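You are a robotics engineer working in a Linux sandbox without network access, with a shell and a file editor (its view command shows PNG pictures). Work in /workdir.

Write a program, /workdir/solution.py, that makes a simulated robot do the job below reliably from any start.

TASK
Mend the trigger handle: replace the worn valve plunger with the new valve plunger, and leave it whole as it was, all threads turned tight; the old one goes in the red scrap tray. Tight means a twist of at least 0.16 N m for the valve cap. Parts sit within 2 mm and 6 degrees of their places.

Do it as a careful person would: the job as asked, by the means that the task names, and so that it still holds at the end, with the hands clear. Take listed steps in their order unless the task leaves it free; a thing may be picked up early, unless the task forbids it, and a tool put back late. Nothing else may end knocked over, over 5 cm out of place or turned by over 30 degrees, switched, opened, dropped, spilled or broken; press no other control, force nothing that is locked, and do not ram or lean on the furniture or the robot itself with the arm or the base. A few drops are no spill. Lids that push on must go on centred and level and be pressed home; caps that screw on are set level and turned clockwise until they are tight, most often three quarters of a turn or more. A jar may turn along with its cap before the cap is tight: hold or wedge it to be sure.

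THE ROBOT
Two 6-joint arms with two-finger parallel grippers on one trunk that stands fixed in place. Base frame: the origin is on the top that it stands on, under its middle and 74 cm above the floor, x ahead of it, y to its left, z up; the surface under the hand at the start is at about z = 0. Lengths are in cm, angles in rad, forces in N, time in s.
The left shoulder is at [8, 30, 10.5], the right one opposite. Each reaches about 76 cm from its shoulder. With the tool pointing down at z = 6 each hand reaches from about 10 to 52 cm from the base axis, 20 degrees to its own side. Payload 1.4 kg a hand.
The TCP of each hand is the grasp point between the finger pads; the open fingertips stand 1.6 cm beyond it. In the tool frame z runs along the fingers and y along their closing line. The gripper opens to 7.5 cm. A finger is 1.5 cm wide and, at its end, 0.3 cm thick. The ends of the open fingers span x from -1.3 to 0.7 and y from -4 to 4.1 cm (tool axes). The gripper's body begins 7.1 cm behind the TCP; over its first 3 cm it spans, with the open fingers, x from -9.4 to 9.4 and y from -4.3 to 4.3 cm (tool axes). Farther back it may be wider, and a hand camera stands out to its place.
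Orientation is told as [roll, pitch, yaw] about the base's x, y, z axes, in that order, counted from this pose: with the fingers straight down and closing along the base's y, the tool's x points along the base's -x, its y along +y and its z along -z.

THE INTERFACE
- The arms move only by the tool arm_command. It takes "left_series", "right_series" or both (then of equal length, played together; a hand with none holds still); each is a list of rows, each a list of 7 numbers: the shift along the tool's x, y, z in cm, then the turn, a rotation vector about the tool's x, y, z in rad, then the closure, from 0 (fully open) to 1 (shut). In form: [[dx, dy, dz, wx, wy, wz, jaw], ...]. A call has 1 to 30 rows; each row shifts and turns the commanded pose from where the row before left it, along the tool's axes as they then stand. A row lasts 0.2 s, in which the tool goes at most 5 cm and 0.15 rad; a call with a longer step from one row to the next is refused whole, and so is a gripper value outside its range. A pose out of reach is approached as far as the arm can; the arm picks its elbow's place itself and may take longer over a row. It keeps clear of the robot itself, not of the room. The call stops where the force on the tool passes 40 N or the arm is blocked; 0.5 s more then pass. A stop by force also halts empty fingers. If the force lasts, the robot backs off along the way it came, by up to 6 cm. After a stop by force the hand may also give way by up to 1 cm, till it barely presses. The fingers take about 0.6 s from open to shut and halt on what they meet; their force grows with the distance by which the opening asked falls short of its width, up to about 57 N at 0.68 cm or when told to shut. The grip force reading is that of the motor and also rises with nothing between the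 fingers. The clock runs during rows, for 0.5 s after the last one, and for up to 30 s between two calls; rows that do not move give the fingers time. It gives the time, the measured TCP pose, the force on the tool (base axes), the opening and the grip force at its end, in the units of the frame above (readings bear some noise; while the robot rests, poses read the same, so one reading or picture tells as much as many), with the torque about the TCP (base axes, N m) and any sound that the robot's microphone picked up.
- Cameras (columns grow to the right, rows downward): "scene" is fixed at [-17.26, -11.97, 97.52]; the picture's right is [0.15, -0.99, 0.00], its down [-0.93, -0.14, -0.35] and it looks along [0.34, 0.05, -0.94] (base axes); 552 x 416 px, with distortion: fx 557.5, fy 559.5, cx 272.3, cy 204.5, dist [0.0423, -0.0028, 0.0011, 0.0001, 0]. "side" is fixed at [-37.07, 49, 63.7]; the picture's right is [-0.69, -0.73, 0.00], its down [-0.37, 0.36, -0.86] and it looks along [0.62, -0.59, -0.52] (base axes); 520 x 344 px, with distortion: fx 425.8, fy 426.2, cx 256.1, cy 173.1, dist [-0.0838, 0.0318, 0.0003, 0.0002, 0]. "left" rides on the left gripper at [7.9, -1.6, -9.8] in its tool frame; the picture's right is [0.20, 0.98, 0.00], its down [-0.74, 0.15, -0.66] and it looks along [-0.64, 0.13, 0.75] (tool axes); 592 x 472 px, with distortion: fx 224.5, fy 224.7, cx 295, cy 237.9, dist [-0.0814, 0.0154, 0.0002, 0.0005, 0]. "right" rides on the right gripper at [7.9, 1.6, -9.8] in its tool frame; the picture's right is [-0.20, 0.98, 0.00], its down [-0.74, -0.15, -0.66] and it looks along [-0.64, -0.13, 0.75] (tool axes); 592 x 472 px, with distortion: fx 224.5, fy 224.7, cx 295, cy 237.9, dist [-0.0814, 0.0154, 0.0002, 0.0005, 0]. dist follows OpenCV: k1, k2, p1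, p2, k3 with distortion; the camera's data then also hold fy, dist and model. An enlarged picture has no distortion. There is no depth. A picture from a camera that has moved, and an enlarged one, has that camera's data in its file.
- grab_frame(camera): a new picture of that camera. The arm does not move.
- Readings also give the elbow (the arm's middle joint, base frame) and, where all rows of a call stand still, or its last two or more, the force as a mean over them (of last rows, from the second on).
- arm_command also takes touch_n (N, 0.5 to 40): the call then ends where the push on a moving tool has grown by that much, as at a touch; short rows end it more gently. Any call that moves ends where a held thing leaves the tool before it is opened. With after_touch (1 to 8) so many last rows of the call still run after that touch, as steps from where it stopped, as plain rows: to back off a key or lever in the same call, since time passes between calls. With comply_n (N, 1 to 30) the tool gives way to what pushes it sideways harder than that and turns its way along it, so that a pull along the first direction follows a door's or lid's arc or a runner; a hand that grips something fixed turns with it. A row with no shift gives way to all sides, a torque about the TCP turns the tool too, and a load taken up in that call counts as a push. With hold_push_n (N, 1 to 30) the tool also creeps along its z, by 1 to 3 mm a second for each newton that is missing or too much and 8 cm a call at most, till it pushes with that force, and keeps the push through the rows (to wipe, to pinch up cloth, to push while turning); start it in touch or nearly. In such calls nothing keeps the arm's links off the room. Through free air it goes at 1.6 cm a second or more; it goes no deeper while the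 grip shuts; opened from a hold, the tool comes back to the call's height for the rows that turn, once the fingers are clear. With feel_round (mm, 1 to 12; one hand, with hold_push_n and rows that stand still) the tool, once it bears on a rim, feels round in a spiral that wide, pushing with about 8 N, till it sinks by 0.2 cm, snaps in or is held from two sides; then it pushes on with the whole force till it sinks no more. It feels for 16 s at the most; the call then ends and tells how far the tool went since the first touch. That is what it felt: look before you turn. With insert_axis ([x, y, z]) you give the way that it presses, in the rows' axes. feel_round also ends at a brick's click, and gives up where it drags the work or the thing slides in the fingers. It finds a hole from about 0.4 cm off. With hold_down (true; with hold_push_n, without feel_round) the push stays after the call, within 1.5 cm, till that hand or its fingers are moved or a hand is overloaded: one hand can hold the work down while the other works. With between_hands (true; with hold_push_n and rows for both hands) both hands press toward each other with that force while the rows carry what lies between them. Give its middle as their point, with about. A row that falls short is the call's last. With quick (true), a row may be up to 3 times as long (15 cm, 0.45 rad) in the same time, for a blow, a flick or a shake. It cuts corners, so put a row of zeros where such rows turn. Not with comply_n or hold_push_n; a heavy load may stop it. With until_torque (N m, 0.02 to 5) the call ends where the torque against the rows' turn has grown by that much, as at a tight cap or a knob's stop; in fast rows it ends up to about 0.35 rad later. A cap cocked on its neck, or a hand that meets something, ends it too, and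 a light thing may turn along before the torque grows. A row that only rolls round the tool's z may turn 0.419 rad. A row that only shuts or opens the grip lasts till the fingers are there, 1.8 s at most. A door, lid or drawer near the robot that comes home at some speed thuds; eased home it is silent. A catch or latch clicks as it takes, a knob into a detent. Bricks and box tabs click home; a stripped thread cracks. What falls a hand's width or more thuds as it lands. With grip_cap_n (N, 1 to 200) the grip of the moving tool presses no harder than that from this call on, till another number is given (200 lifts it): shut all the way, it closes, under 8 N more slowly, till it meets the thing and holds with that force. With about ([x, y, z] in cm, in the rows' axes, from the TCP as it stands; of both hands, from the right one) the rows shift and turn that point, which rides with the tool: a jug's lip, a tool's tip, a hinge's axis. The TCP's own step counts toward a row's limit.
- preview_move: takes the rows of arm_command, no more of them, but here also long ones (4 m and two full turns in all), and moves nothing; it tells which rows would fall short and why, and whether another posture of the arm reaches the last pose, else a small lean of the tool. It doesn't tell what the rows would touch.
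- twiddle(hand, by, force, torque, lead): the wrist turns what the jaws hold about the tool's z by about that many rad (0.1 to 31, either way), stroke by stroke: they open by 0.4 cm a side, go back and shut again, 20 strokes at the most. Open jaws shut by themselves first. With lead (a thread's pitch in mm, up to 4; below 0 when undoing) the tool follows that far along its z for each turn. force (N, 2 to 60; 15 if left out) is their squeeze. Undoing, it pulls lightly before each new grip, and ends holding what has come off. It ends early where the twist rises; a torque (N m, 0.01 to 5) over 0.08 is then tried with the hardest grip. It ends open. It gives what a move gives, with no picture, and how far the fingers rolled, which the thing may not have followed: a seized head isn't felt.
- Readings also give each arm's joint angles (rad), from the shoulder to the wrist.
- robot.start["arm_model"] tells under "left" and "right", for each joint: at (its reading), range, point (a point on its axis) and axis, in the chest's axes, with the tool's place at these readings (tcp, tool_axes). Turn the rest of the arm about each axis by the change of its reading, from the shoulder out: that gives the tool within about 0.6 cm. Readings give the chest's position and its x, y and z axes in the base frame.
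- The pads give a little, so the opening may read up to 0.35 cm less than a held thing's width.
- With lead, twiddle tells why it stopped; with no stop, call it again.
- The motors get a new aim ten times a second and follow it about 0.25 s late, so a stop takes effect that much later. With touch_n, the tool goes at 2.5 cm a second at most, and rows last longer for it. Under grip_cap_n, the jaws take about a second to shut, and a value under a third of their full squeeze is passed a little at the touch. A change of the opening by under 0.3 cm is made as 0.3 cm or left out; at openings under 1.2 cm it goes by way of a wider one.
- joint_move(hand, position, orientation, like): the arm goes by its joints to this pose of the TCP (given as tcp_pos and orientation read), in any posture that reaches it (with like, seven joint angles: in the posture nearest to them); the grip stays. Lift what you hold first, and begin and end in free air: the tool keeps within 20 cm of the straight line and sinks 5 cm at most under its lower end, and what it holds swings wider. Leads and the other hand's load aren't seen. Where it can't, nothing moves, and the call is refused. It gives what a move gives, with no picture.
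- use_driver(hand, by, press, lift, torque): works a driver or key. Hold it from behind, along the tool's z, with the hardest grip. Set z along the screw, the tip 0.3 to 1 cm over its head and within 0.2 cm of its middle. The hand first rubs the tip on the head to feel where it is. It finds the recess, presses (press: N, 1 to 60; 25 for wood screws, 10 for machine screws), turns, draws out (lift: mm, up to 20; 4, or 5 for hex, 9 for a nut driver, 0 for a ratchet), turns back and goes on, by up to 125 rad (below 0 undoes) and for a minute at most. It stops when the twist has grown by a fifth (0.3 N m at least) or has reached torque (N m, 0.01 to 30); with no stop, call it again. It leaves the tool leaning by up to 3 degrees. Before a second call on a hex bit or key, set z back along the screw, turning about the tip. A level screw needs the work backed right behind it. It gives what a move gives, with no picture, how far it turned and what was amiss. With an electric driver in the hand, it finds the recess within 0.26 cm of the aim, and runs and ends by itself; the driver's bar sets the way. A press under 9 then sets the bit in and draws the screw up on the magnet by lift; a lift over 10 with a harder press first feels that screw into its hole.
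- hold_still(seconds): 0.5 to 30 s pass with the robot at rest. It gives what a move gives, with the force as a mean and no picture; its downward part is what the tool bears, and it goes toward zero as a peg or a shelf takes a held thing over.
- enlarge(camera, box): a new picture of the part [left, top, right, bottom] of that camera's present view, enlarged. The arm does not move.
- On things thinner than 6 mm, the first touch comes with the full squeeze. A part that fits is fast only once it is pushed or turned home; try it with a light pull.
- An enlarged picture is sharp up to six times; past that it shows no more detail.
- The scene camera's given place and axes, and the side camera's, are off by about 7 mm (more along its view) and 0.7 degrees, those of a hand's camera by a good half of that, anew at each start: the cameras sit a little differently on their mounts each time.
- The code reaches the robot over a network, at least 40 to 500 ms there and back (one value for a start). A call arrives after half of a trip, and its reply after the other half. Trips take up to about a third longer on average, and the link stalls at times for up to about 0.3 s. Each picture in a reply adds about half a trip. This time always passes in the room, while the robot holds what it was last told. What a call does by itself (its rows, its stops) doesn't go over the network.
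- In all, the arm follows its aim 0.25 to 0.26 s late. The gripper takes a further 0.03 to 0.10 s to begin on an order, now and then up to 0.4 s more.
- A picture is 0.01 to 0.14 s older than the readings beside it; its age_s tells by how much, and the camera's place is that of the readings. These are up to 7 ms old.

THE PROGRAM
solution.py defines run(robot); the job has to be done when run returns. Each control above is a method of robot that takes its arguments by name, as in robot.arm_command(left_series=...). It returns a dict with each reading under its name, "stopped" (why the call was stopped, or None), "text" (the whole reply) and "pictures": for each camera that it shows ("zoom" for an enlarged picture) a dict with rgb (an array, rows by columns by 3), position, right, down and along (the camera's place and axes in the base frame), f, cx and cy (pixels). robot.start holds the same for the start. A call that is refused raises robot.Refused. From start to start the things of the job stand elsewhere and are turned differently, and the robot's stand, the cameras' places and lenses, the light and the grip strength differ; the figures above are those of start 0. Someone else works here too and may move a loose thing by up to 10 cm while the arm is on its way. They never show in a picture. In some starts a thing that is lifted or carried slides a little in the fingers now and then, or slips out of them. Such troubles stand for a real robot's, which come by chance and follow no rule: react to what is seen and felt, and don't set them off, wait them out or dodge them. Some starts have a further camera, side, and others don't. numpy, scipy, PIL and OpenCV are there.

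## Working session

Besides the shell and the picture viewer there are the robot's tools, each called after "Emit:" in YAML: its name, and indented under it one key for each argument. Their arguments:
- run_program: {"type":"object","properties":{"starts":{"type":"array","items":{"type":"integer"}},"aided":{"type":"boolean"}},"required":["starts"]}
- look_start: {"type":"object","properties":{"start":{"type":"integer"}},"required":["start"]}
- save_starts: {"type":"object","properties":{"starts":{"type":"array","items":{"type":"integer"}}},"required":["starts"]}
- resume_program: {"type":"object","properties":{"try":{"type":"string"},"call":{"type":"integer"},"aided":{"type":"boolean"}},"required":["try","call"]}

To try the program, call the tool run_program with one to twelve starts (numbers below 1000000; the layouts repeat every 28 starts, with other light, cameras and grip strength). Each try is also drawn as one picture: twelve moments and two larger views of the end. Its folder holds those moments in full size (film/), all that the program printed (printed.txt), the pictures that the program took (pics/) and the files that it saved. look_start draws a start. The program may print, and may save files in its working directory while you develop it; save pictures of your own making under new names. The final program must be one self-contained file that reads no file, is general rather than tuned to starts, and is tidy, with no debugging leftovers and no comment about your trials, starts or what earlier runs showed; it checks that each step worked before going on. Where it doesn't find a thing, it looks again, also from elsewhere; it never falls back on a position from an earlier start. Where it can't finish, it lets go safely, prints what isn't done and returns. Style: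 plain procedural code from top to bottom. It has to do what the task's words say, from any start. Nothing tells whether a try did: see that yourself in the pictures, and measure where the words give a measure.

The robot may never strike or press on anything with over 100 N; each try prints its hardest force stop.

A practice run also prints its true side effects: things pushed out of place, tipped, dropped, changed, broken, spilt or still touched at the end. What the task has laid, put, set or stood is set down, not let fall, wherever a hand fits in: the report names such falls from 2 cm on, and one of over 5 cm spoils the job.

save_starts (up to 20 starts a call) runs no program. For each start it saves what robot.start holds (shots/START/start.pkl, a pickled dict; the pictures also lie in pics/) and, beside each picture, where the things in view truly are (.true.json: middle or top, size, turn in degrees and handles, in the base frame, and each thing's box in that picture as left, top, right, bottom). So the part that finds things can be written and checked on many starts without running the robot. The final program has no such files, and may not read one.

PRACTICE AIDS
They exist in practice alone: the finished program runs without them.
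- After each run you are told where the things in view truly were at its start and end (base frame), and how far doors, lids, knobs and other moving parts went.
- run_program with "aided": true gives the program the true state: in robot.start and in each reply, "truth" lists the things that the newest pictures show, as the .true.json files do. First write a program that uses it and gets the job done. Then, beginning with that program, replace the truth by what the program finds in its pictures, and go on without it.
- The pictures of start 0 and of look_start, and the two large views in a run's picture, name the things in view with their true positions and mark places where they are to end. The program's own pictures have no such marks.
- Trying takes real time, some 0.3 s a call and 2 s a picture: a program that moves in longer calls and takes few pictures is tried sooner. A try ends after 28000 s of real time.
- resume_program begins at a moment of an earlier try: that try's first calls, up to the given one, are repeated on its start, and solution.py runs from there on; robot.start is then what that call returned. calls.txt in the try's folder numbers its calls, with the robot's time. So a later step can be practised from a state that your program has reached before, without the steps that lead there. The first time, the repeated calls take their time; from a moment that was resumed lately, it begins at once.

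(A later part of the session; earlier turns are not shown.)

```bash
cd /workdir && cat src/c_motion.py src/d_edges.py src/e_calib.py
```

```text
# ---------------------------------------------------------------- keeping clear

LOW = 4.5       # things on the bench that are not looked for are no higher than this


def box(pose, low, high):
    low, high = np.array(low, float), np.array(high, float)
    return inverse(pose @ frame((low + high) / 2)), (high - low) / 2


def valve_top(job):
    return max([NECK] + [PARTS[name].seat + PARTS[name].height for name in job.stack])


def obstacles(job):
    """For each thing: how far to keep off it, and boxes that cover it."""
    foot = [box(flat(0, 0, yaw), [-5, -2.2, 0], [5, 2.2, 4.2]) for yaw in (0, 1.05, 2.1)]
    found = {"foot": (1.5, foot), "post": (5, [box(np.eye(4), [-3, -3, 0], [3, 3, 11]),
                                               box(frame(11 * UP, turn([0, -0.35, 0])), [-2, -2, 0], [2, 2, 80])])}
    for name, pose in job.places.items():
        if name == "handle":
            found[name] = 1.5, [box(pose, [-17.9, -3, 0], [12.2, 3, 1]), box(pose, [-17.3, -1.6, 0], [13.2, 1.6, 6.1]),
                                *(box(pose, [x - 0.8, -2.5, 0], [x + 0.8, 2.5, 6.1]) for x in CLAMPS)]
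            found["valve"] = 1.5, [box(pose, [-1.4, -1.4, 0], [1.4, 1.4, valve_top(job)])]
        elif name == "leaflet":
            face = pose @ frame([0, -9.65, 0], turn([-0.518, 0, 0]))
            found[name] = 4, [box(face, [-21, 0, 0], [21, 0.6, 30.5]), box(pose, [-21, -9.65, 0], [21, 9.65, 0.6]),
                              box(pose, [-10, -1, 0], [10, 9, 15])]
        elif name == "tray":
            found[name] = 1.5, [box(pose, [x - a, y - b, 0], [x + a, y + b, 3]) for x, y, a, b in
                                ((-6.8, 0, 0.2, 5), (6.8, 0, 0.2, 5), (0, -4.8, 7, 0.2), (0, 4.8, 7, 0.2))]
        else:
            radius, height = PARTS[name].radius, PARTS[name].height
            found[name] = 2.5, [box(pose, [-radius, -radius, 0], [radius, radius, height])]
    return found


def box_distance(boxes, points):
    gaps = np.array([np.abs(carry(into, points)) - half for into, half in boxes])
    return (np.linalg.norm(np.maximum(gaps, 0), axis=-1) + np.minimum(gaps.max(-1), 0)).min(0)


def crowding(job, postures, floor=LOW, ignore=(), gap=None):
    """For each posture: a cost that grows as the arm nears things, and its least distance from them.

    Only the fingers and their load may go below the height of low things, down to the floor.
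    """
    arm, other = job.arm, job.other
    centres, radii = arm_spheres(arm, postures, arm.gap if gap is None else gap)
    if arm.held in ignore:
        centres, radii = centres[:, :-3], radii[:-3]
    rooms = [(margin, box_distance(boxes, centres) - radii)
             for name, (margin, boxes) in obstacles(job).items() if name not in ignore]
    heights = centres[..., 2] - radii
    rooms += [(0.5, heights[:, HAND.start:FINGERS.start] - LOW), (0.5, heights[:, FINGERS] - floor)]
    stand = [box(flat(*arm.true.points[0, :2], 0), [-3.5, -3.5, 0], [3.5, 3.5, 12])]
    rooms.append((1.5, box_distance(stand, centres[:, HAND]) - radii[HAND]))
    apart = np.linalg.norm(centres[:, HAND, None] - centres[:, None, :UPPER_ARM.stop], axis=-1) - radii[HAND, None]
    rooms += [(1.5, (apart[..., UPPER_ARM] - radii[UPPER_ARM]).min(-1)), (1.2, apart[..., SHOULDER].min(-1) - 5.9)]
    far, far_radii = arm_spheres(other, other.angles, other.gap)
    far, far_radii = far[0, far_radii > 1.5], far_radii[far_radii > 1.5]
    big = radii > 1.5
    rooms.append((8, (np.linalg.norm(centres[:, big, None] - far, axis=-1) - far_radii).min(-1) - radii[big]))
    cost = sum((np.maximum(1 - room / margin, 0) ** 2).sum(1) for margin, room in rooms)
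    return cost, np.min([room.min(1) for _, room in rooms], 0)


def bearing(arm, point):
    x, y = point[:2] - arm.true.points[0, :2]
    return np.arctan2(y, x)


def aimed(arm, point, roll=0.0, lean=0.0):
    """The tool at a point, rolled from the arm's own bearing, its fingers leaning outward from straight down."""
    return frame(point, turn([0, 0, bearing(arm, point)]) @ turn([0, -lean, 0]) @ turn([0, 0, roll]) @ DOWN)


def reach(arm, pose, seed=None):
    """The posture that has the tool at the pose, or None where the joints cannot take it."""
    if seed is None:
        seed = [bearing(arm, pose[:3, 3]), 0.3, 1.4, 1.0, 1.57, 0]
    posture, solved = solve(arm.true, pose, seed)
    posture[5] = wrap(posture[5])
    room = np.minimum(posture - arm.limits[:, 0], arm.limits[:, 1] - posture)
    return posture if solved and (room > [0.05, 0.05, 0.1, 0.03, 0.05, 0.1]).all() else None


def leaned(arm, pose, seed=None):
    """The posture for a pose, with the tool leaning outward about its load's foot as far as the wrist needs."""
    about = frame(carry(pose, arm.hold[:3, 3] if arm.held else PAD))
    across = turn([0, 0, bearing(arm, pose[:3, 3])]) @ [0, -1, 0]
    for lean in 0.004 * np.arange(17) ** 2:
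        posture = reach(arm, about @ frame([0, 0, 0], turn(lean * across)) @ inverse(about) @ pose, seed)
        if posture is not None:
            return posture
    return None


def through(postures, pace=0.06):
    """Evenly spaced postures along the straight legs between the given ones."""
    legs = [np.linspace(a, b, 2 + int(np.abs((b - a) * [1, 1, 1, 0.5, 0.5, 0.5]).max() / pace))[1:]
            for a, b in zip(postures, postures[1:])]
    return np.vstack(legs)


def plan(job, goal, floor):
    """The least crowded way from the present posture to the goal: straight, or by way of a drawn-in arm."""
    arm = job.arm
    start = arm.angles
    ends_cost, ends_room = crowding(job, [start, goal], floor)

    def rate(way):
        steps = through(way)
        cost, room = crowding(job, steps, floor)
        return 0.03 * len(steps) + np.maximum(cost - ends_cost.max(), 0).sum(), room.min()

    ways = [[start, goal]]
    rates = [rate(ways[0])]
    if rates[0][0] > 0.03 * len(through(ways[0])) + 0.05:
        for lift in (2, 4, 7):
            first, last = (leaned(arm, raised(tool_pose(arm.true, end), lift), end) for end in (start, goal))
            ways += [[start, *vias, goal] for vias in ([first], [last], [first, last])
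                     if all(via is not None for via in vias)]
        for radius, height, lean in ((15, 15, 0.1), (20, 20, 0.3), (28, 15, 0.1), (26, 25, 0.5), (36, 20, 0.4)):
            drawn = reach(arm, aimed(arm, arm.true.points[0] * [1, 1, 0] + [radius, 0, height], 0, lean))
            if drawn is None:
                continue
            for roll in (start[5], goal[5], -1.4, 0, 1.4):
                first, last = (np.r_[end[0], drawn[1:5], roll] for end in (start, goal))
                ways += [[start, *vias, goal] for vias in ([first], [last], [(first + last) / 2], [first, last])]
        rates += [rate(way) for way in ways[1:]]
    best = int(np.argmin([cost for cost, _ in rates]))
    if rates[best][1] < min(ends_room.min(), 0) - 1:
        raise Unfinished("the arm found no free way")
    return through(ways[best], 0.1)


# ---------------------------------------------------------------- moving

PLAY = np.array([-0.0026, 0, 0, 0, 0, 0])       # how far a link stays behind its motor, by its last way of turning
MOST_SLACK = np.array([0.04, 0.11, 0.09, 0.05, 0.04, 0.045])


def tool_now(arm):
    return tool_pose(arm.true, arm.angles + PLAY * arm.heading)


def slack_of(arm):
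    """How far each joint's command lies beyond its reading."""
    return solve(arm.read, arm.command, arm.angles)[0] - arm.angles


def note(job, reply):
    arm, before = job.arm, job.arm.angles
    take_readings(arm, reply)
    arm.heading = np.where(np.abs(arm.angles - before) > 0.002, np.sign(arm.angles - before), arm.heading)
    stopped = bool(reply["stopped"]) or "commanded pose is now" in reply["text"]
    if stopped:
        arm.command = arm.tcp
    if arm.held and arm.gap < 0.5 * PARTS[arm.held].width:
        name, arm.held = arm.held, None
        raise Slipped(f"the {name} slipped out of the fingers")
    return not stopped


def send(job, commands, rest=1, **options):
    """Command these joint readings in turn; False where the call was stopped."""
    arm, rows = job.arm, []
    for posture in commands:
        goal = tool_pose(arm.read, np.clip(posture, arm.limits[:, 0] + 0.005, arm.limits[:, 1] - 0.005))
        step = step_of(inverse(arm.command) @ goal)
        for left in range(1 + int(max(np.linalg.norm(step[:3]) / 4, np.linalg.norm(step[3:]) / 0.145)), 0, -1):
            step = step_of(inverse(arm.command) @ goal) / left
            row = np.r_[np.round(step[:3], 2), np.round(step[3:], 3)]
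            arm.command = arm.command @ nudge(row)
            rows.append([*row.tolist(), arm.jaw])
    rows += [[0, 0, 0, 0, 0, 0, arm.jaw]] * rest
    for first in range(0, len(rows), 30):
        if not note(job, job.robot.arm_command(**{arm.hand + "_series": rows[first:first + 30]}, **options)):
            return False
    return True


def learn_slack(job, last_way):
    """A joint that has just run freely rests at one edge of its slack.

    More slack than a joint can have means that the robot has shifted the command; that is then set anew.
    """
    arm, slack = job.arm, slack_of(job.arm)
    if (np.abs(slack) > MOST_SLACK).any():
        note(job, job.robot.joint_move(hand=arm.hand, **arm.reading))
        arm.command = arm.tcp
        return
    for joint in np.flatnonzero(last_way):
        edge = int(last_way[joint] > 0)
        miss = np.clip(slack[joint] - arm.band[edge, joint], -0.02, 0.02)
        arm.band[edge, joint] += 0.7 * miss
        arm.band[1 - edge, joint] -= 0.35 * miss
    middle, half = arm.band.mean(0), np.clip((arm.band[1] - arm.band[0]) / 2, 0.003, 0.035)
    arm.band = np.array([middle - half, middle + half])


def follow(job, postures, free=True, **options):
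    """Run through postures, each command leading its joint by the slack that it has to take up."""
    arm = job.arm
    angles, slack, commands = arm.angles, np.clip(slack_of(arm), *arm.band), []
    for posture in postures:
        change = posture - angles
        slack = np.clip(slack + 8 * change, *arm.band)
        angles = angles + change
        commands.append(angles + slack)
    done = send(job, commands, **options)
    if done and free:
        learn_slack(job, np.sign(change) * (np.abs(change) > 0.006))
    return done


def settle(job, pose, within=0.06, tries=6):
    """Bring the tool to the pose by small corrections of single joints; tells how far off it stays."""
    arm = job.arm
    goal = leaned(arm, pose, arm.angles)
    if goal is None:
        return np.inf
    pose = tool_pose(arm.true, goal)
    for _ in range(tries):
        off = step_of(inverse(pose) @ tool_now(arm))
        if np.linalg.norm(off[:3] * [1, 1, 0.5]) < within and np.linalg.norm(off[3:]) < 0.12 * within:
            break
        before, slack = arm.angles, slack_of(arm)
        error = goal - PLAY * arm.heading - arm.angles
        moving = np.abs(error) > within * np.array([0.018, 0.022, 0.022, 0.03, 0.03, 0.1])
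        ahead = np.where(error > 0, np.maximum(arm.band[1], slack), np.minimum(arm.band[0], slack))
        resting = (slack + arm.band.mean(0)) / 2
        if not send(job, [arm.angles + np.where(moving, error + np.clip(ahead, -0.06, 0.06), resting)]):
            break
        learn_slack(job, np.sign(error) * moving * (np.sign(error) * (arm.angles - before) > 0.001))
    return np.linalg.norm(tool_now(arm)[:3, 3] - pose[:3, 3])


def straight(job, pose, pace=0.6, free=True, **options):
    """Take the tool along a straight line to the pose."""
    arm = job.arm
    start, postures = tool_now(arm), [arm.angles]
    step = step_of(inverse(start) @ pose)
    count = 1 + int(max(np.linalg.norm(step[:3]) / pace, np.linalg.norm(step[3:]) / 0.12))
    for i in range(1, count + 1):
        posture = leaned(arm, start @ nudge(step * i / count), postures[-1])
        if posture is not None:
            postures.append(posture)
    return len(postures) > 1 and follow(job, postures[1:], free, **options)


def rise(job, height):
    """Take the tool straight up till its fingertips, and what it holds, are at a height."""
    arm = job.arm
    now = tool_now(arm)
    lowest = min(carry(now, [0, 0, 1.6])[2], (now @ arm.hold)[2, 3] if arm.held else np.inf)
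    if lowest < height - 0.2:
        straight(job, raised(now, height - lowest))


def travel(job, goal, floor=LOW):
    """Go to a posture through free air; a stop on the way is followed by a new plan."""
    for _ in range(3):
        if follow(job, plan(job, goal, floor)) or np.abs(job.arm.angles - goal).max() < 0.04:
            return
    raise Unfinished("the arm was stopped on its way")


def set_jaw(job, gap, force=None):
    """Open the fingers to a gap, or with a force shut them on what lies between."""
    arm = job.arm
    arm.jaw = round(float(np.clip(1 - gap / 7.5, 0, 1)), 3)
    send(job, [], 2, **({"grip_cap_n": force} if force else {}))


def relax(job):
    """Take the push off the joints without moving them."""
    send(job, [job.arm.angles + job.arm.band.mean(0)])


# ---------------------------------------------------------------- fitting a thing's edges to a picture

CLAMPS = -13.86, 6.23       # where the handle's two clamps stand along its x

# Mixes of red, green and blue that are higher inside an edge than outside it.
PALE, DIM, BRIGHT, RUSTY, GOLDEN, BLUISH, UNGREEN = range(7)
MIXES = np.array([[1, -0.6, 1], [-0.6, -0.6, -0.6], [0.6, 0.6, 0.6], [1.2, -1, -0.4], [0.8, 0.3, -1.1],
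                  [-0.5, -0.7, 1.2], [1.4, -1.9, 0.5]], np.float32)


def line_edge(start, end, outward, count, mix):
    """Edge points as rows of place, direction, outward side and colour mix."""
    start, end = np.array(start, float), np.array(end, float)
    places = start + (np.arange(count)[:, None] + 0.5) / count * (end - start)
    return np.c_[places, np.tile([*(end - start) / np.linalg.norm(end - start), *outward, mix], (count, 1))]


def arc_edge(centre, radius, count, mix, middle=0.0, half=np.pi, outward=None):
    angle = middle + half * (2 * (np.arange(count) + 0.5) / count - 1)
    spokes = np.c_[np.cos(angle), np.sin(angle), 0 * angle]
    sides = spokes if outward is None else np.tile(outward, (count, 1))
    return np.c_[np.array(centre) + radius * spokes, np.cross(UP, spokes), sides, np.full(count, mix)]


def finger_edges(eye):
    """The outlines of the two open fingers in the tool frame, as the hand's camera has them."""
    far = [0.8, 3.79, 1.6], [1, 4.16, -1.68], [1.08, 5.03, -4], [-1.02, 3.75, 1.03], [-4.65, 3.75, -3.93]
    near = [0.78, 3.88, 1.6], [0.95, 4.36, -1.63], [1.09, 5.23, -4], [-1.16, 3.75, 1.03], [-3.75, 3.75, -3.93]
    edges = []
    for corners, side in ((far, -np.sign(eye[1])), (near, np.sign(eye[1]))):
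        tip, knuckle, root, heel, back = np.array(corners) * [1, side, 1]
        edges += [line_edge(tip + 0.08 * (knuckle - tip), knuckle, [0, side, 0], 14, DIM),
                  line_edge(knuckle, root, [0, side, 0], 24, DIM), line_edge(heel, back, [0, -side, 0], 30, DIM)]
< truncated lines 316-360 >
... UP)]
        return np.vstack(edges)
    radius, height, mix = PARTS[name].radius, PARTS[name].height, GOLDEN if name == "cap" else UNGREEN
    half = np.arccos(min(radius / np.hypot(*eye[:2]), 0.95))
    edges = [arc_edge(0.12 * UP, 0.98 * radius, 40, mix, toward, half - 0.1),
             arc_edge((height - 0.06) * UP, 0.975 * radius, 50, mix, toward + np.pi, 1.6)]
    for side in (toward - half, toward + half):
        outward = turn([0, 0, side])[:, 0]
        edges.append(line_edge(radius * outward + 0.2 * UP, radius * outward + (height - 0.3) * UP, outward, 12, mix))
    return np.vstack(edges)


def behind_fingers(view, points):
    """Which points, given in the camera's frame, the fingers of its own hand hide."""
    camera, gap = view.grip
    x, y, z = np.moveaxis(carry(camera, points[:, None] * np.arange(0.6, 1, 0.008)[:, None]), 2, 0)
    rise, beside = 1.7 - z, np.abs(y) - gap / 2
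    return ((rise > 0) & (beside > 0) & (beside < 0.4 + 0.2 * rise) & (x < 1) & (x > -0.8 - 0.7 * rise)).any(1)


def edge_pixels(view, pose, edges):
    """Pixels of edge points of a thing at a pose, their outward normals, and whether they can be seen."""
    into = inverse(view.pose) @ pose
    local = carry(into, edges[:, :3])
    pixels = to_pixels(view, local)
    along, outward = (to_pixels(view, carry(into, edges[:, :3] + 0.02 * edges[:, i:i + 3])) - pixels for i in (3, 6))
    normals = along[:, ::-1] * [-1, 1] / (np.linalg.norm(along, axis=1)[:, None] + 1e-9)
    row, column, seen = pixel_index(view, pixels)
    if view.robot is not None:
        seen &= local[:, 2] < view.robot[row, column]
    if view.grip is not None:
        seen &= ~behind_fingers(view, local)
    return pixels, normals * np.sign((normals * outward).sum(1))[:, None], seen


def sample_mix(image, pixels, edges):
    """Each edge point's colour mix at its pixels (point, sample, xy)."""
    pixels = pixels.astype(np.float32)
    colours = cv2.remap(image, pixels[..., 0], pixels[..., 1], cv2.INTER_LINEAR, borderMode=cv2.BORDER_REPLICATE)
    return (colours * MIXES[edges[:, 9].astype(int), None]).sum(2)


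def smoothed(view, blur):
    """The picture blurred, and brought to a common brightness by the bench's green."""
    green = colour_maps(view)[..., GREEN] > 0.5
    gain = np.clip(120 / np.median(view.rgb[..., 1][green]), 0.7, 1.6) if green.mean() > 0.05 else 1
    return cv2.GaussianBlur(view.rgb.astype(np.float32) * np.float32(gain), (0, 0), blur)


def find_edges(image, pixels, normals, edges, width, grain):
    """How far along its normal each edge point's strongest nearby edge lies, and whether it has one."""
    offsets = np.arange(-width - 1.5, width + 1.6, 0.5) * grain
    across = pixels[:, None] + normals[:, None] * offsets[:, None]
    aside = grain * normals[:, None, ::-1] * [-1, 1]
    profile = sum(sample_mix(image, across + i * aside, edges) for i in (-1, 0, 1)) / 3
    drop, offsets = profile[:, :-4] - profile[:, 4:], offsets[2:-2]
    peaks = (drop[:, 1:-1] >= drop[:, :-2]) & (drop[:, 1:-1] >= drop[:, 2:]) & (drop[:, 1:-1] > 12)
    peak = 1 + (peaks * drop[:, 1:-1] * np.exp(-0.5 * (offsets[1:-1] / grain / width) ** 2)).argmax(1)
    before, top, after = (drop[np.arange(len(peak)), peak + i] for i in (-1, 0, 1))
    fraction = 0.25 * grain * (after - before) / np.maximum(2 * top - before - after, 1e-3)
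    return offsets[peak] + np.clip(fraction, -grain, grain), peaks.any(1)


def fit_edges(view, image, model, pose, prior, spread, widths, grain=1.0):
    """Move a thing from a pose till its edges lie on the picture's, held toward a prior pose by the six spreads.

    The result has the pose, its covariance, and how many of the visible edge points fit.
    """
    for width in widths:
        edges = model(carry(inverse(pose), view.pose[:3, 3]))
        pixels, normals, seen = edge_pixels(view, pose, edges)
        misses, found = find_edges(image, pixels, normals, edges, width, grain)
        targets, found = pixels + normals * misses[:, None], found & seen
        kinds, bleed = np.eye(len(MIXES))[edges[found, 9].astype(int)], np.zeros(len(MIXES))

        def residuals(trial):
            off = ((project(view, carry(trial, edges[found, :3])) - targets[found]) * normals[found]).sum(1)
            return np.r_[off / grain / 0.5 + kinds @ bleed, step_of(inverse(prior) @ trial) / spread]

        # Blur lets one colour bleed into the other, which shifts all edges of a mix alike.
        for _ in range(5):
            now = residuals(pose)
            slopes = np.array([residuals(pose @ nudge(step)) - now for step in 1e-3 * np.eye(6)]).T / 1e-3
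            slopes = np.c_[slopes, np.vstack([kinds, np.zeros((6, len(MIXES)))])]
            trust = np.r_[1 / (1 + (now[:-6] / max(0.7, width / 2.5)) ** 2), np.ones(6)]
            weight = slopes.T @ (slopes * trust[:, None]) + np.diag(np.r_[np.zeros(6), np.full(len(MIXES), 4)])
            step = -np.linalg.solve(weight, slopes.T @ (trust * now) + np.r_[np.zeros(6), 4 * bleed])
            pose, bleed = pose @ nudge(step), bleed + step[6:]
    fitting = int((np.abs(residuals(pose)[:-6]) < 1.3).sum())
    return SimpleNamespace(pose=pose, doubt=np.linalg.inv(weight)[:6, :6], fitting=fitting,
                           share=fitting / max(seen.sum(), 10))


def scatter_edges(view, model, guess, spread, blurs):
    """Poses near a guess whose edges lie on the picture's, found by scattering ever more finely; the best first."""
    edges = model(carry(inverse(guess), view.pose[:3, 3]))
    _, normals, seen = edge_pixels(view, guess, edges)
    keep = np.flatnonzero(seen)[::1 + seen.sum() // 160]
    if len(keep) < 10:
        return [guess]
    edges, normals, middle = edges[keep], normals[keep, None], edges[keep, :3].mean(0)
    random, steps, into = np.random.default_rng(0), np.zeros((40, 6)), inverse(view.pose) @ guess
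    for level, blur in enumerate(blurs):
        steps = np.vstack([steps, np.repeat(steps, 50, 0) + random.normal(size=(2000, 6)) * spread * 0.5 ** level])
        turns = Rotation.from_rotvec(steps[:, 3:]).as_matrix()
        points = ((edges[:, :3] - middle) @ turns.transpose(0, 2, 1)).transpose(1, 0, 2) + middle + steps[:, :3]
        pixels, image = to_pixels(view, carry(into, points)), smoothed(view, 0.7 * blur)
        drops = sample_mix(image, pixels - blur * normals, edges) - sample_mix(image, pixels + blur * normals, edges)
        scores = np.tanh(drops / 60).sum(0) - 0.5 * np.square(steps / (1.5 * spread)).sum(1)
        steps = steps[np.argsort(-scores)[:40]]
    return [guess @ frame(middle) @ nudge(step) @ frame(-middle) for step in steps[[0, 3, 10, 25, 39]]]


def fit_handle(view, guess, capped=True, rough=False):
    """The handle's pose in a hand's view, or None."""
    def model(eye):
        return handle_edges(eye, capped)

    image, spread = smoothed(view, 0.6), np.array([3, 3, 3, 0.15, 0.15, 0.3])
    fits = [] if rough else [fit_edges(view, image, model, guess, guess, spread, (4, 3, 2, 1.5))]
    if rough or fits[0].share < 0.75:
        scatter = np.array([0.8, 0.8, 1, 0.05, 0.05, 0.05]) * (1 if rough else 0.4)
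        for trial in scatter_edges(view, model, guess, scatter, (7, 5, 3.5, 2.5, 2) if rough else (4, 3, 2)):
            fits.append(fit_edges(view, image, model, trial, guess, spread, (4, 3, 2, 1.5)))
    best = max(fits, key=lambda fit: fit.fitting)
    return best if best.share > 0.62 and best.fitting > 80 else None


def fit_part(view, name, guess, spread, lowest=0.0):
    """A part's pose in an enlarged view, near a guess, or None. Edges below the lowest height are left out."""
    def model(eye):
        edges = part_edges(name, eye)
        return edges[edges[:, 2] > lowest]

    image, spread = smoothed(view, 1.2), np.array([*spread, 0.01])
    best = max((fit_edges(view, image, model, trial, guess, spread, (5, 3, 2), 2.5 if name == "spring" else 1.5)
                for trial in [guess, *scatter_edges(view, model, guess, spread, (12, 8, 5, 3))]),
               key=lambda fit: fit.fitting)
    return best if best.share > 0.42 and best.fitting > 30 else None

# ---------------------------------------------------------------- learning where the hand truly is

def fit_fingers(picture, views, camera):
    """The tool's pose in its camera's frame. In the mean of several pictures only the fingers stay sharp."""
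    view = make_view(picture)
    view.rgb = np.mean([view.rgb] + [other.rgb for other in views], 0).astype(np.uint8)
    view.pose, guess, image = np.eye(4), inverse(camera), smoothed(view, 0.6)
    spread = np.array([0.35, 0.35, 0.4, 0.005, 0.005, 0.005])
    best = max((fit_edges(view, image, finger_edges, trial, guess, spread, (4, 3, 2, 1.5))
                for trial in scatter_edges(view, finger_edges, guess, spread, (5, 3, 2))), key=lambda fit: fit.fitting)
    if best.share < 0.7:
        best.pose, best.doubt = guess, np.diag(spread ** 2)
    return best


def solve_calibration(arm, sightings, fingers, expected):
    """The arm's true chain, its camera's place and the handle's place that explain the sightings best.

    Each joint has an offset, and the whole arm stands shifted and tilted, such that ahead of it the tool is
    about where it is read.
    """
    spread = np.r_[0.005, 0.02, 0.02, 0.06, 0.02, 0.05, 2, 2, 1, [0.02] * 3, 1.5, 1.5, 0.07]
    angles, foot = np.array([sighting.angles for sighting in sightings]), frame(arm.read.points[0])
    ahead = np.array([0, 0, 1.8, 1.35, 1.57, 0])
    mounting = np.linalg.cholesky(2 * fingers.doubt + np.diag(np.square([0.01] * 3 + [0.001] * 3)))

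    def unpack(x):
        stand, read = foot @ nudge(x[6:12]) @ inverse(foot), arm.read
        chain = make_chain(read.zero - x[:6], carry(stand, read.points), read.axes @ stand[:3, :3].T, stand @ read.tool)
        return chain, inverse(fingers.pose @ nudge(mounting @ x[15:])), flat(*expected + x[12:15])

    def misses(x):
        chain, camera, handle = unpack(x)
        seen = [sighting.whiten @ step_of(inverse(tool @ camera @ sighting.handle) @ handle)
                for tool, sighting in zip(tool_pose(chain, angles), sightings)]
        shift = (tool_pose(chain, ahead) - tool_pose(arm.read, ahead))[:3, 3]
        return np.r_[np.ravel(seen), shift / 0.6, x[:15] / spread, x[15:]]

    result = least_squares(misses, np.zeros(21), loss="soft_l1", f_scale=1.5, x_scale=np.r_[spread, np.ones(6)],
                           max_nfev=40)
    return *unpack(result.x), np.linalg.norm(result.fun[:6 * len(sightings)].reshape(-1, 6), axis=1)


def make_sighting(arm, view, fit):
    """What a fit of the handle tells the calibration, weighted by its own doubt and the arm's unevenness."""
    lever = np.eye(6)
    lever[:3, 3:] = np.cross(np.eye(3), 9 * UP)
    doubt = 4 * fit.doubt + lever @ np.diag(np.square([0.05] * 3 + [0.003] * 3)) @ lever.T
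    return SimpleNamespace(angles=arm.angles + PLAY * arm.heading, handle=inverse(view.pose) @ fit.pose,
                           whiten=np.linalg.inv(np.linalg.cholesky(doubt)))


def look(job, camera=None, box=None):
    """A new view; that of the working hand has its camera where the calibration puts it."""
    arm = job.arm
    camera = camera or arm.hand
    if box is None:
        view = make_view(job.robot.grab_frame(camera=camera)["pictures"][camera])
    else:
        view = make_view(job.robot.enlarge(camera=camera, box=box)["pictures"]["zoom"])
    if camera == arm.hand:
        view.pose = tool_now(arm) @ arm.camera
    else:
        view.pose = job.shift @ view.pose
    if box is None:
        view.robot = robot_depth(view, [arm, job.other])
    else:
        view.grip = arm.camera, arm.gap
    return view


def hand_view(job, tool=None):
    """The working hand's camera as it stands, or with the tool at a pose; its picture is not a new one."""
    arm = job.arm
    view = make_view(job.robot.start["pictures"][arm.hand])
    view.pose = (tool_now(arm) if tool is None else tool) @ arm.camera
    return view


def look_closely(job, point, width):
    """An enlarged view from the working hand that is so many cm wide at the point; None if that is out of sight."""
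    view = hand_view(job)
    size, middle = np.array(view.rgb.shape[1::-1]), project(view, point)
    if not pixel_index(view, middle)[2]:
        return None
    depth = carry(inverse(view.pose), point)[2]
    half = size / 2 * np.clip(width * view.lens[0, 0] / depth / size[0], 0.17, 0.9)
    middle = np.clip(middle, half, size - half)
    return look(job, box=np.rint(np.r_[middle - half, middle + half]).astype(int).tolist())


def viewpoint(job, roll, lean, height, back):
    """A free posture from which the hand's camera has the valve in sight, or None."""
    arm, valve = job.arm, job.places["handle"][:3, 3]
    outward = turn([0, 0, bearing(arm, valve)])[:, 0]
    for shift in (0, 2.5, -2.5, 5, -5):
        point = valve + height * UP + shift * outward - back * turn([0, 0, roll]) @ outward
        posture = leaned(arm, aimed(arm, point, roll, lean))
        if posture is not None and crowding(job, posture, 4.5)[0][0] < 0.5:
            return posture
    return None


def calibrate(job):
    """Look at the handle from all round, to learn how the true arm and camera differ from their readings."""
    arm, surveyed, mount = job.arm, job.places["handle"], job.arm.camera
    sightings, views, postures = [], [], []
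    for roll, lean, height, back in ((0, 0.15, 16, 0), (0.8, 0.4, 20, 0), (1.3, 0.1, 14, 7), (1.5, 0, 13, 0),
                                     (0.6, 0, 12.5, 0), (-0.8, 0.4, 20, 0), (-1.3, 0.1, 14, 7), (-1.5, 0, 13, 0),
                                     (-0.6, 0, 12.5, 0)):
        posture = viewpoint(job, roll, lean, height if sightings else max(height, 16), back)
        if posture is None:
            continue
        travel(job, posture)
        view, guess = look(job), job.places["handle"]
        views.append(view)
        postures.append(arm.angles)
        if len(sightings) < 2:
            place, score = locate([view], HANDLE_PROBES, 0.6, guess[:2, 3], 8)
            guess = flat(*place) if score > 0.4 else guess
        fit = fit_handle(view, guess, rough=len(sightings) < 4)
        if fit:
            sightings.append(make_sighting(arm, view, fit))
            fingers = fit_fingers(job.robot.start["pictures"][arm.hand], views, mount)
            arm.true, arm.camera, job.places["handle"], job.misses = solve_calibration(
                arm, sightings, fingers, step_of(surveyed)[[0, 1, 5]])
    if len(sightings) < 4:
        raise Unfinished("the hand's camera did not make out the handle")
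    job.shift = frame(job.places["handle"][:3, 3] - surveyed[:3, 3])
    job.places.update({name: job.shift @ pose for name, pose in job.places.items() if name != "handle"})
    for view in job.views:
        view.pose = job.shift @ view.pose
    for view, posture in zip(views, postures):
        view.pose = tool_pose(arm.true, posture) @ arm.camera
    job.views += views
```

```bash
cd /workdir && sed -n 28,85p src/d_edges.py; cat src/f_find.py
```

```text
    far = [0.8, 3.79, 1.6], [1, 4.16, -1.68], [1.08, 5.03, -4], [-1.02, 3.75, 1.03], [-4.65, 3.75, -3.93]
    near = [0.78, 3.88, 1.6], [0.95, 4.36, -1.63], [1.09, 5.23, -4], [-1.16, 3.75, 1.03], [-3.75, 3.75, -3.93]
    edges = []
    for corners, side in ((far, -np.sign(eye[1])), (near, np.sign(eye[1]))):
        tip, knuckle, root, heel, back = np.array(corners) * [1, side, 1]
        edges += [line_edge(tip + 0.08 * (knuckle - tip), knuckle, [0, side, 0], 14, DIM),
                  line_edge(knuckle, root, [0, side, 0], 24, DIM), line_edge(heel, back, [0, -side, 0], 30, DIM)]
    return np.vstack(edges)


def handle_edges(eye, capped=True):
    """The edges of the clamped handle that an eye at this place in its frame can see."""
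    edges = []
    for side, end in ((-1, -17.84), (1, 12.16)):
        edges.append(line_edge([-16.8, 3 * side, 0.72], [11.2, 3 * side, 0.72], [0, side, 0], 60, PALE))
        edges.append(line_edge([end, -2, 0.72], [end, 2, 0.72], [side, 0, 0], 14, PALE))
        for x in CLAMPS:
            z = 5.41 if side * (eye[0] - x) > 0.8 else 5.81
            edges.append(line_edge([x + 0.8 * side, -2.2, z], [x + 0.8 * side, 2.2, z], [side, 0, 0], 18, DIM))
            z = 5.41 if side * eye[1] > 2.4 else 5.81
            edges.append(line_edge([x - 0.6, 2.41 * side, z], [x + 0.6, 2.41 * side, z], [0, side, 0], 7, DIM))
            if abs(eye[0] - x) < eye[2]:
                edges.append(arc_edge([x, 1.71 * side, 6], 0.4, 14, BRIGHT))
        angle = np.arctan2(eye[2] - 4.6, eye[1]) + side * np.arccos(1.36 / np.hypot(eye[1], eye[2] - 4.6))
        outward = np.array([0, np.cos(angle), np.sin(angle)])
        edges.append(line_edge([-11, 0, 4.6] + 1.36 * outward, [-2.2, 0, 4.6] + 1.36 * outward, outward, 24, RUSTY))
    if capped:
        edges.append(arc_edge([0, 0, 9.13], 1.45, 30, GOLDEN, np.arctan2(-eye[1], -eye[0]), np.pi / 2))
    edges = np.vstack(edges)
    rays = eye - edges[:, :3]
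    rays /= np.linalg.norm(rays, axis=1)[:, None]
    x, y, z = np.moveaxis(edges[:, None, :3] + rays[:, None] * np.arange(0.3, 16, 0.3)[:, None], 2, 0)
    level, mix, off_axis = edges[:, 2:3], edges[:, 9:], np.hypot(y, z - 4.5)
    hidden = (x > -12.2) & (x < -1.5) & (off_axis < 1.6) & (mix != RUSTY)
    hidden |= (level < 1) & (x > -17) & (x < 12.8) & (off_axis < np.where((x > -14.3) & (x < 4.9), 1.15, 0.8))
    hidden |= (level < 1) & (x > -10) & (x < 0) & (np.abs(y) < 1) & (z > 1) & (z < 4)
    hidden |= (np.abs(x) < 1.9) & (np.abs(y) < 1.9) & (z > 1) & (z < 6.1)
    hidden |= (np.hypot(x, y) < 1.7) & (z > 5) & (z < 9.4) & (mix != GOLDEN)
    clamp = (np.abs(x[..., None] - CLAMPS).min(-1) < 0.95) & (np.abs(y) < 2.55) & (z < 6.1)
    hidden |= clamp & (mix != DIM) & (mix != BRIGHT) | clamp & (level < 1)
    return edges[~hidden.any(1)]


def part_edges(name, eye):
    """The edges of a round part, upright over its origin, that an eye at this place in its frame can see."""
    toward = np.arctan2(eye[1], eye[0])
    if name.endswith("plunger"):
        ring, metal = (BLUISH, GOLDEN) if name == "new plunger" else (BRIGHT, RUSTY)
        edges = [arc_edge(2.14 * UP, 0.74, 36, metal, toward, 2.1), arc_edge(4.4 * UP, 0.46, 30, metal)]
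        for low, high, radius in ((0.39, 0.77, 0.745), (1.38, 1.76, 0.745), (3.63, 4.14, 0.46)):
            edges += [arc_edge(low * UP, radius, 20, ring, toward, 1.25, -UP),
                      arc_edge(high * UP, radius, 14, ring, toward, 0.8, UP)]
        return np.vstack(edges)
    radius, height, mix = PARTS[name].radius, PARTS[name].height, GOLDEN if name == "cap" else UNGREEN
    half = np.arccos(min(radius / np.hypot(*eye[:2]), 0.95))
    edges = [arc_edge(0.12 * UP, 0.98 * radius, 40, mix, toward, half - 0.1),
             arc_edge((height - 0.06) * UP, 0.975 * radius, 50, mix, toward + np.pi, 1.6)]
    for side in (toward - half, toward + half):


# ---------------------------------------------------------------- finding the small parts

CELL = 0.25
BENCH_X, BENCH_Y = np.arange(-10, 76, CELL), np.arange(-76, 76, CELL)
BENCH = lattice(BENCH_X, BENCH_Y, [0]).reshape(len(BENCH_X), len(BENCH_Y), 3)


def laid_flat(view, height):
    """For each cell of the bench at a height: its row and column in the view, and whether that shows it well."""
    local = carry(inverse(view.pose), BENCH + height * UP)
    row, column, seen = pixel_index(view, to_pixels(view, local))
    steep = np.linalg.norm(local, axis=-1) < 2.4 * (view.pose[2, 3] - height)
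    return row, column, seen & steep & (local[..., 2] < view.robot[row, column])


def disc(radius):
    return cv2.getStructuringElement(cv2.MORPH_ELLIPSE, (2 * int(radius / CELL) + 1,) * 2)


def specks(job, view, name):
    """Small things in a view that stand out from the green bench: how like the part each is, and its place."""
    radius, height = PARTS[name].radius, PARTS[name].height
    row, column, seen = laid_flat(view, height / 2)
    colours = smoothed(view, 0.6)[row, column]
    green = (colour_maps(view)[row, column, GREEN] > 0.3) & seen
    tint = np.clip(colours @ MIXES[UNGREEN] / 2 + 128, 0, 255).astype(np.uint8)
    around = cv2.medianBlur(tint, int(4 * (radius + 0.5) / CELL) | 1)
    excess = (tint.astype(np.float32) - around) * seen
    _, labels, sizes, _ = cv2.connectedComponentsWithStats(
        cv2.morphologyEx((excess > 14).astype(np.uint8), cv2.MORPH_CLOSE, disc(0.6)))
    known = [box for other, (_, boxes) in obstacles(job).items() if other != name for box in boxes]
    shares = sizes[:, cv2.CC_STAT_AREA] * CELL ** 2 / (2 * radius * height)
    found = []
    for label in np.flatnonzero((shares > 0.12) & (shares < 2.5) & (sizes[:, 2:4].max(1) * CELL < 2.5 * height)):
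        speck = labels == label
        place = BENCH[speck].mean(0)
        if box_distance(known, place + UP) < 0.5:
            continue
        rim = cv2.dilate(speck.astype(np.uint8), disc(2.5)) > cv2.dilate(speck.astype(np.uint8), disc(1))
        gold = np.percentile(colours[speck] @ [1, 0, -1], 85)
        hue = ramp(-gold, -25, -10) if name == "spring" else ramp(gold, -5, 60 if name == "cap" else 30)
        likeness = ramp(green[rim & seen].mean(), 0.5, 0.95) * ramp(excess[speck].max(), 14, 35) * hue
        if likeness > 0.1:
            found.append((likeness * ramp(shares[label], 0, 0.5), place))
    return found


def stances(job, hold, spot, lift, ignore, floor=0.0):
    """The ways to have a part upright at a spot and lifted over it, as (cost, the part's pose), the best first."""
    arm, found = job.arm, []
    for roll in np.linspace(-1.6, 1.6, 17):
        pose = frame(spot, turn([0, 0, bearing(arm, spot) + roll]))
        tool = pose @ inverse(hold)
        low = reach(arm, tool)
        high = None if low is None else leaned(arm, raised(tool, lift), low)
        if high is not None:
            cost, room = crowding(job, [low, high], floor, ignore)
            lean = np.linalg.norm(rotvec(tool[:3, :3].T @ tool_pose(arm.true, high)[:3, :3]))
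            if room.min() > 0:
                found.append((cost.sum() + 0.1 * roll ** 2 + (lean if spot[2] < 1 else 20 * lean), pose))
    return sorted(found, key=lambda stance: stance[0])


def hold_of(name, lean):
    """A part's pose in the tool frame when the fingers, leaning so far from straight down, grip it."""
    return inverse(frame(PARTS[name].grip * UP, turn([0, -lean, 0]) @ DOWN) @ frame(-PAD))


def lookout(job, spot, height=11):
    """Go where the hand's camera has a spot on the bench in sight; False where there is no such place."""
    arm, options = job.arm, []
    for roll, back, lean in lattice([0, -0.7, 0.7, -1.4, 1.4], [0, 4, 10], [0, 0.3]):
        ahead = turn([0, 0, bearing(arm, spot) + roll])[:, 0]
        posture = leaned(arm, aimed(arm, spot * [1, 1, 0] + height * UP - back * ahead, roll, lean))
        if posture is not None:
            cost, room = crowding(job, posture)
            if room[0] > 0.5:
                options.append((cost[0] + 0.2 * roll ** 2 + 0.1 * back + lean, posture))
    if options:
        travel(job, min(options, key=lambda option: option[0])[1])
    return bool(options)


def see_part(job, name, guess, spread, lowest=0.0):
    """A part's pose from an enlarged view, where it is within the spreads (x, y, z, two tilts) of the guess."""
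    view = look_closely(job, carry(guess, PARTS[name].height / 2 * UP), 6.5 + 4 * spread[0])
    fit = view and fit_part(view, name, guess, np.array(spread), lowest)
    return fit.pose if fit else None


def sight(job, name):
    """Look for a part on the bench near its noted place, and note where it stands; False if it does not."""
    spot = job.places[name][:3, 3]
    pose = see_part(job, name, frame(spot), [0.4, 0.4, 0.25, 0.02, 0.02])
    if pose is None:
        view = look(job)
        job.views.append(view)
        near = [speck for speck in specks(job, view, name) if np.linalg.norm(speck[1] - spot) < 12]
        for _, place in sorted(near, key=lambda speck: -speck[0])[:2]:
            if pose is None:
                pose = see_part(job, name, frame(place), [0.6, 0.6, 0.3, 0.02, 0.02])
    if pose is not None:
        job.places[name] = frame(pose[:3, 3])
    return pose is not None


def likeliest(job, name, ruled_out):
    """The place that the views together make likeliest for a part, with its score."""
    for view in job.views:
        if name not in view.specks:
            view.specks[name] = specks(job, view, name)
    found = [speck for view in job.views for speck in view.specks[name]]
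    best = 0, None
    for _, place in found:
        near = np.array([(likeness, *other) for likeness, other in found if np.linalg.norm(other - place) < 2.5])
        score = np.linalg.norm(near[:, 0])
        if score > best[0] and all(np.linalg.norm(place - other) > 3 for other in ruled_out):
            best = score, np.average(near[:, 1:], 0, near[:, 0])
    return best


def sweep_spots(job, first):
    """Spots from which the hand's camera covers the bench within the arm's reach, those near the first one first."""
    foot = job.arm.true.points[0] * [1, 1, 0]
    spots = [foot + radius * turn([0, 0, angle])[:, 0]
             for radius, count in ((14, 4), (28, 6), (42, 7)) for angle in np.linspace(-1.4, 1.4, count)]
    return sorted(spots, key=lambda spot: np.linalg.norm(spot - first))


def search(job, name):
    """Find a part on the bench: go and look where the views suggest it, and take more views where they do not."""
    last = job.places.pop(name, job.places["handle"])[:3, 3]
    ruled_out, spots = [], sweep_spots(job, last)
    while len(ruled_out) < 12:
        score, place = likeliest(job, name, ruled_out)
        if score > (0.55 if spots else 0.2):
            job.places[name] = frame(place)
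            if lookout(job, place) and sight(job, name):
                return
            ruled_out.append(place)
            del job.places[name]
        elif not spots:
            break
        elif lookout(job, spots.pop(0), 15):
            job.views += [look(job, camera) for camera in [job.arm.hand, *job.cameras[:len(spots) % 2]]]
    raise Unfinished(f"the {name} was not found")


def fresh_views(job):
    job.views = [look(job, camera) for camera in [job.arm.hand, *job.cameras]]


def find_tray(job):
    """Note where the tray stands now, from new views; more are taken as long as they do not show it."""
    spots = sweep_spots(job, job.places.get("tray", job.places["handle"])[:3, 3])
    while True:
        fresh_views(job)
        place, score = locate(job.views, TRAY_PROBES, 2)
        if score > 0.5:
            job.places["tray"] = flat(*place)
            return
        while spots and not lookout(job, spots[0], 15):
            del spots[0]
        if not spots:
            raise Unfinished("the scrap tray was not found")
        del spots[0]


def bare_spots(job):
    """Places on the bench with nothing but green to be seen round them, the handiest first."""
    bare = np.zeros(BENCH.shape[:2], bool)
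    for view in job.views:
        row, column, seen = laid_flat(view, 0)
        bare |= seen & (colour_maps(view)[row, column, GREEN] > 0.3)
    bare = cv2.morphologyEx(bare.astype(np.uint8), cv2.MORPH_CLOSE, disc(0.3))
    room = cv2.distanceTransform(bare, cv2.DIST_L2, 5)[::8, ::8].ravel() * CELL
    spots = BENCH[::8, ::8].reshape(-1, 3)
    for name, (_, boxes) in obstacles(job).items():
        room = np.minimum(room, box_distance(boxes, spots) - (2 if name in PARTS or name == "leaflet" else 0))
    radius = np.linalg.norm(spots - job.arm.true.points[0] * [1, 1, 0], axis=1)
    cost = 0.05 * np.linalg.norm(spots - job.places["handle"][:3, 3], axis=1) + 0.08 * np.abs(radius - 23)
    cost += 0.5 * np.maximum(6 - room, 0)
    order = np.argsort(cost)
    return spots[order[(room[order] > 3) & (np.abs(radius[order] - 27) < 11)]]
```

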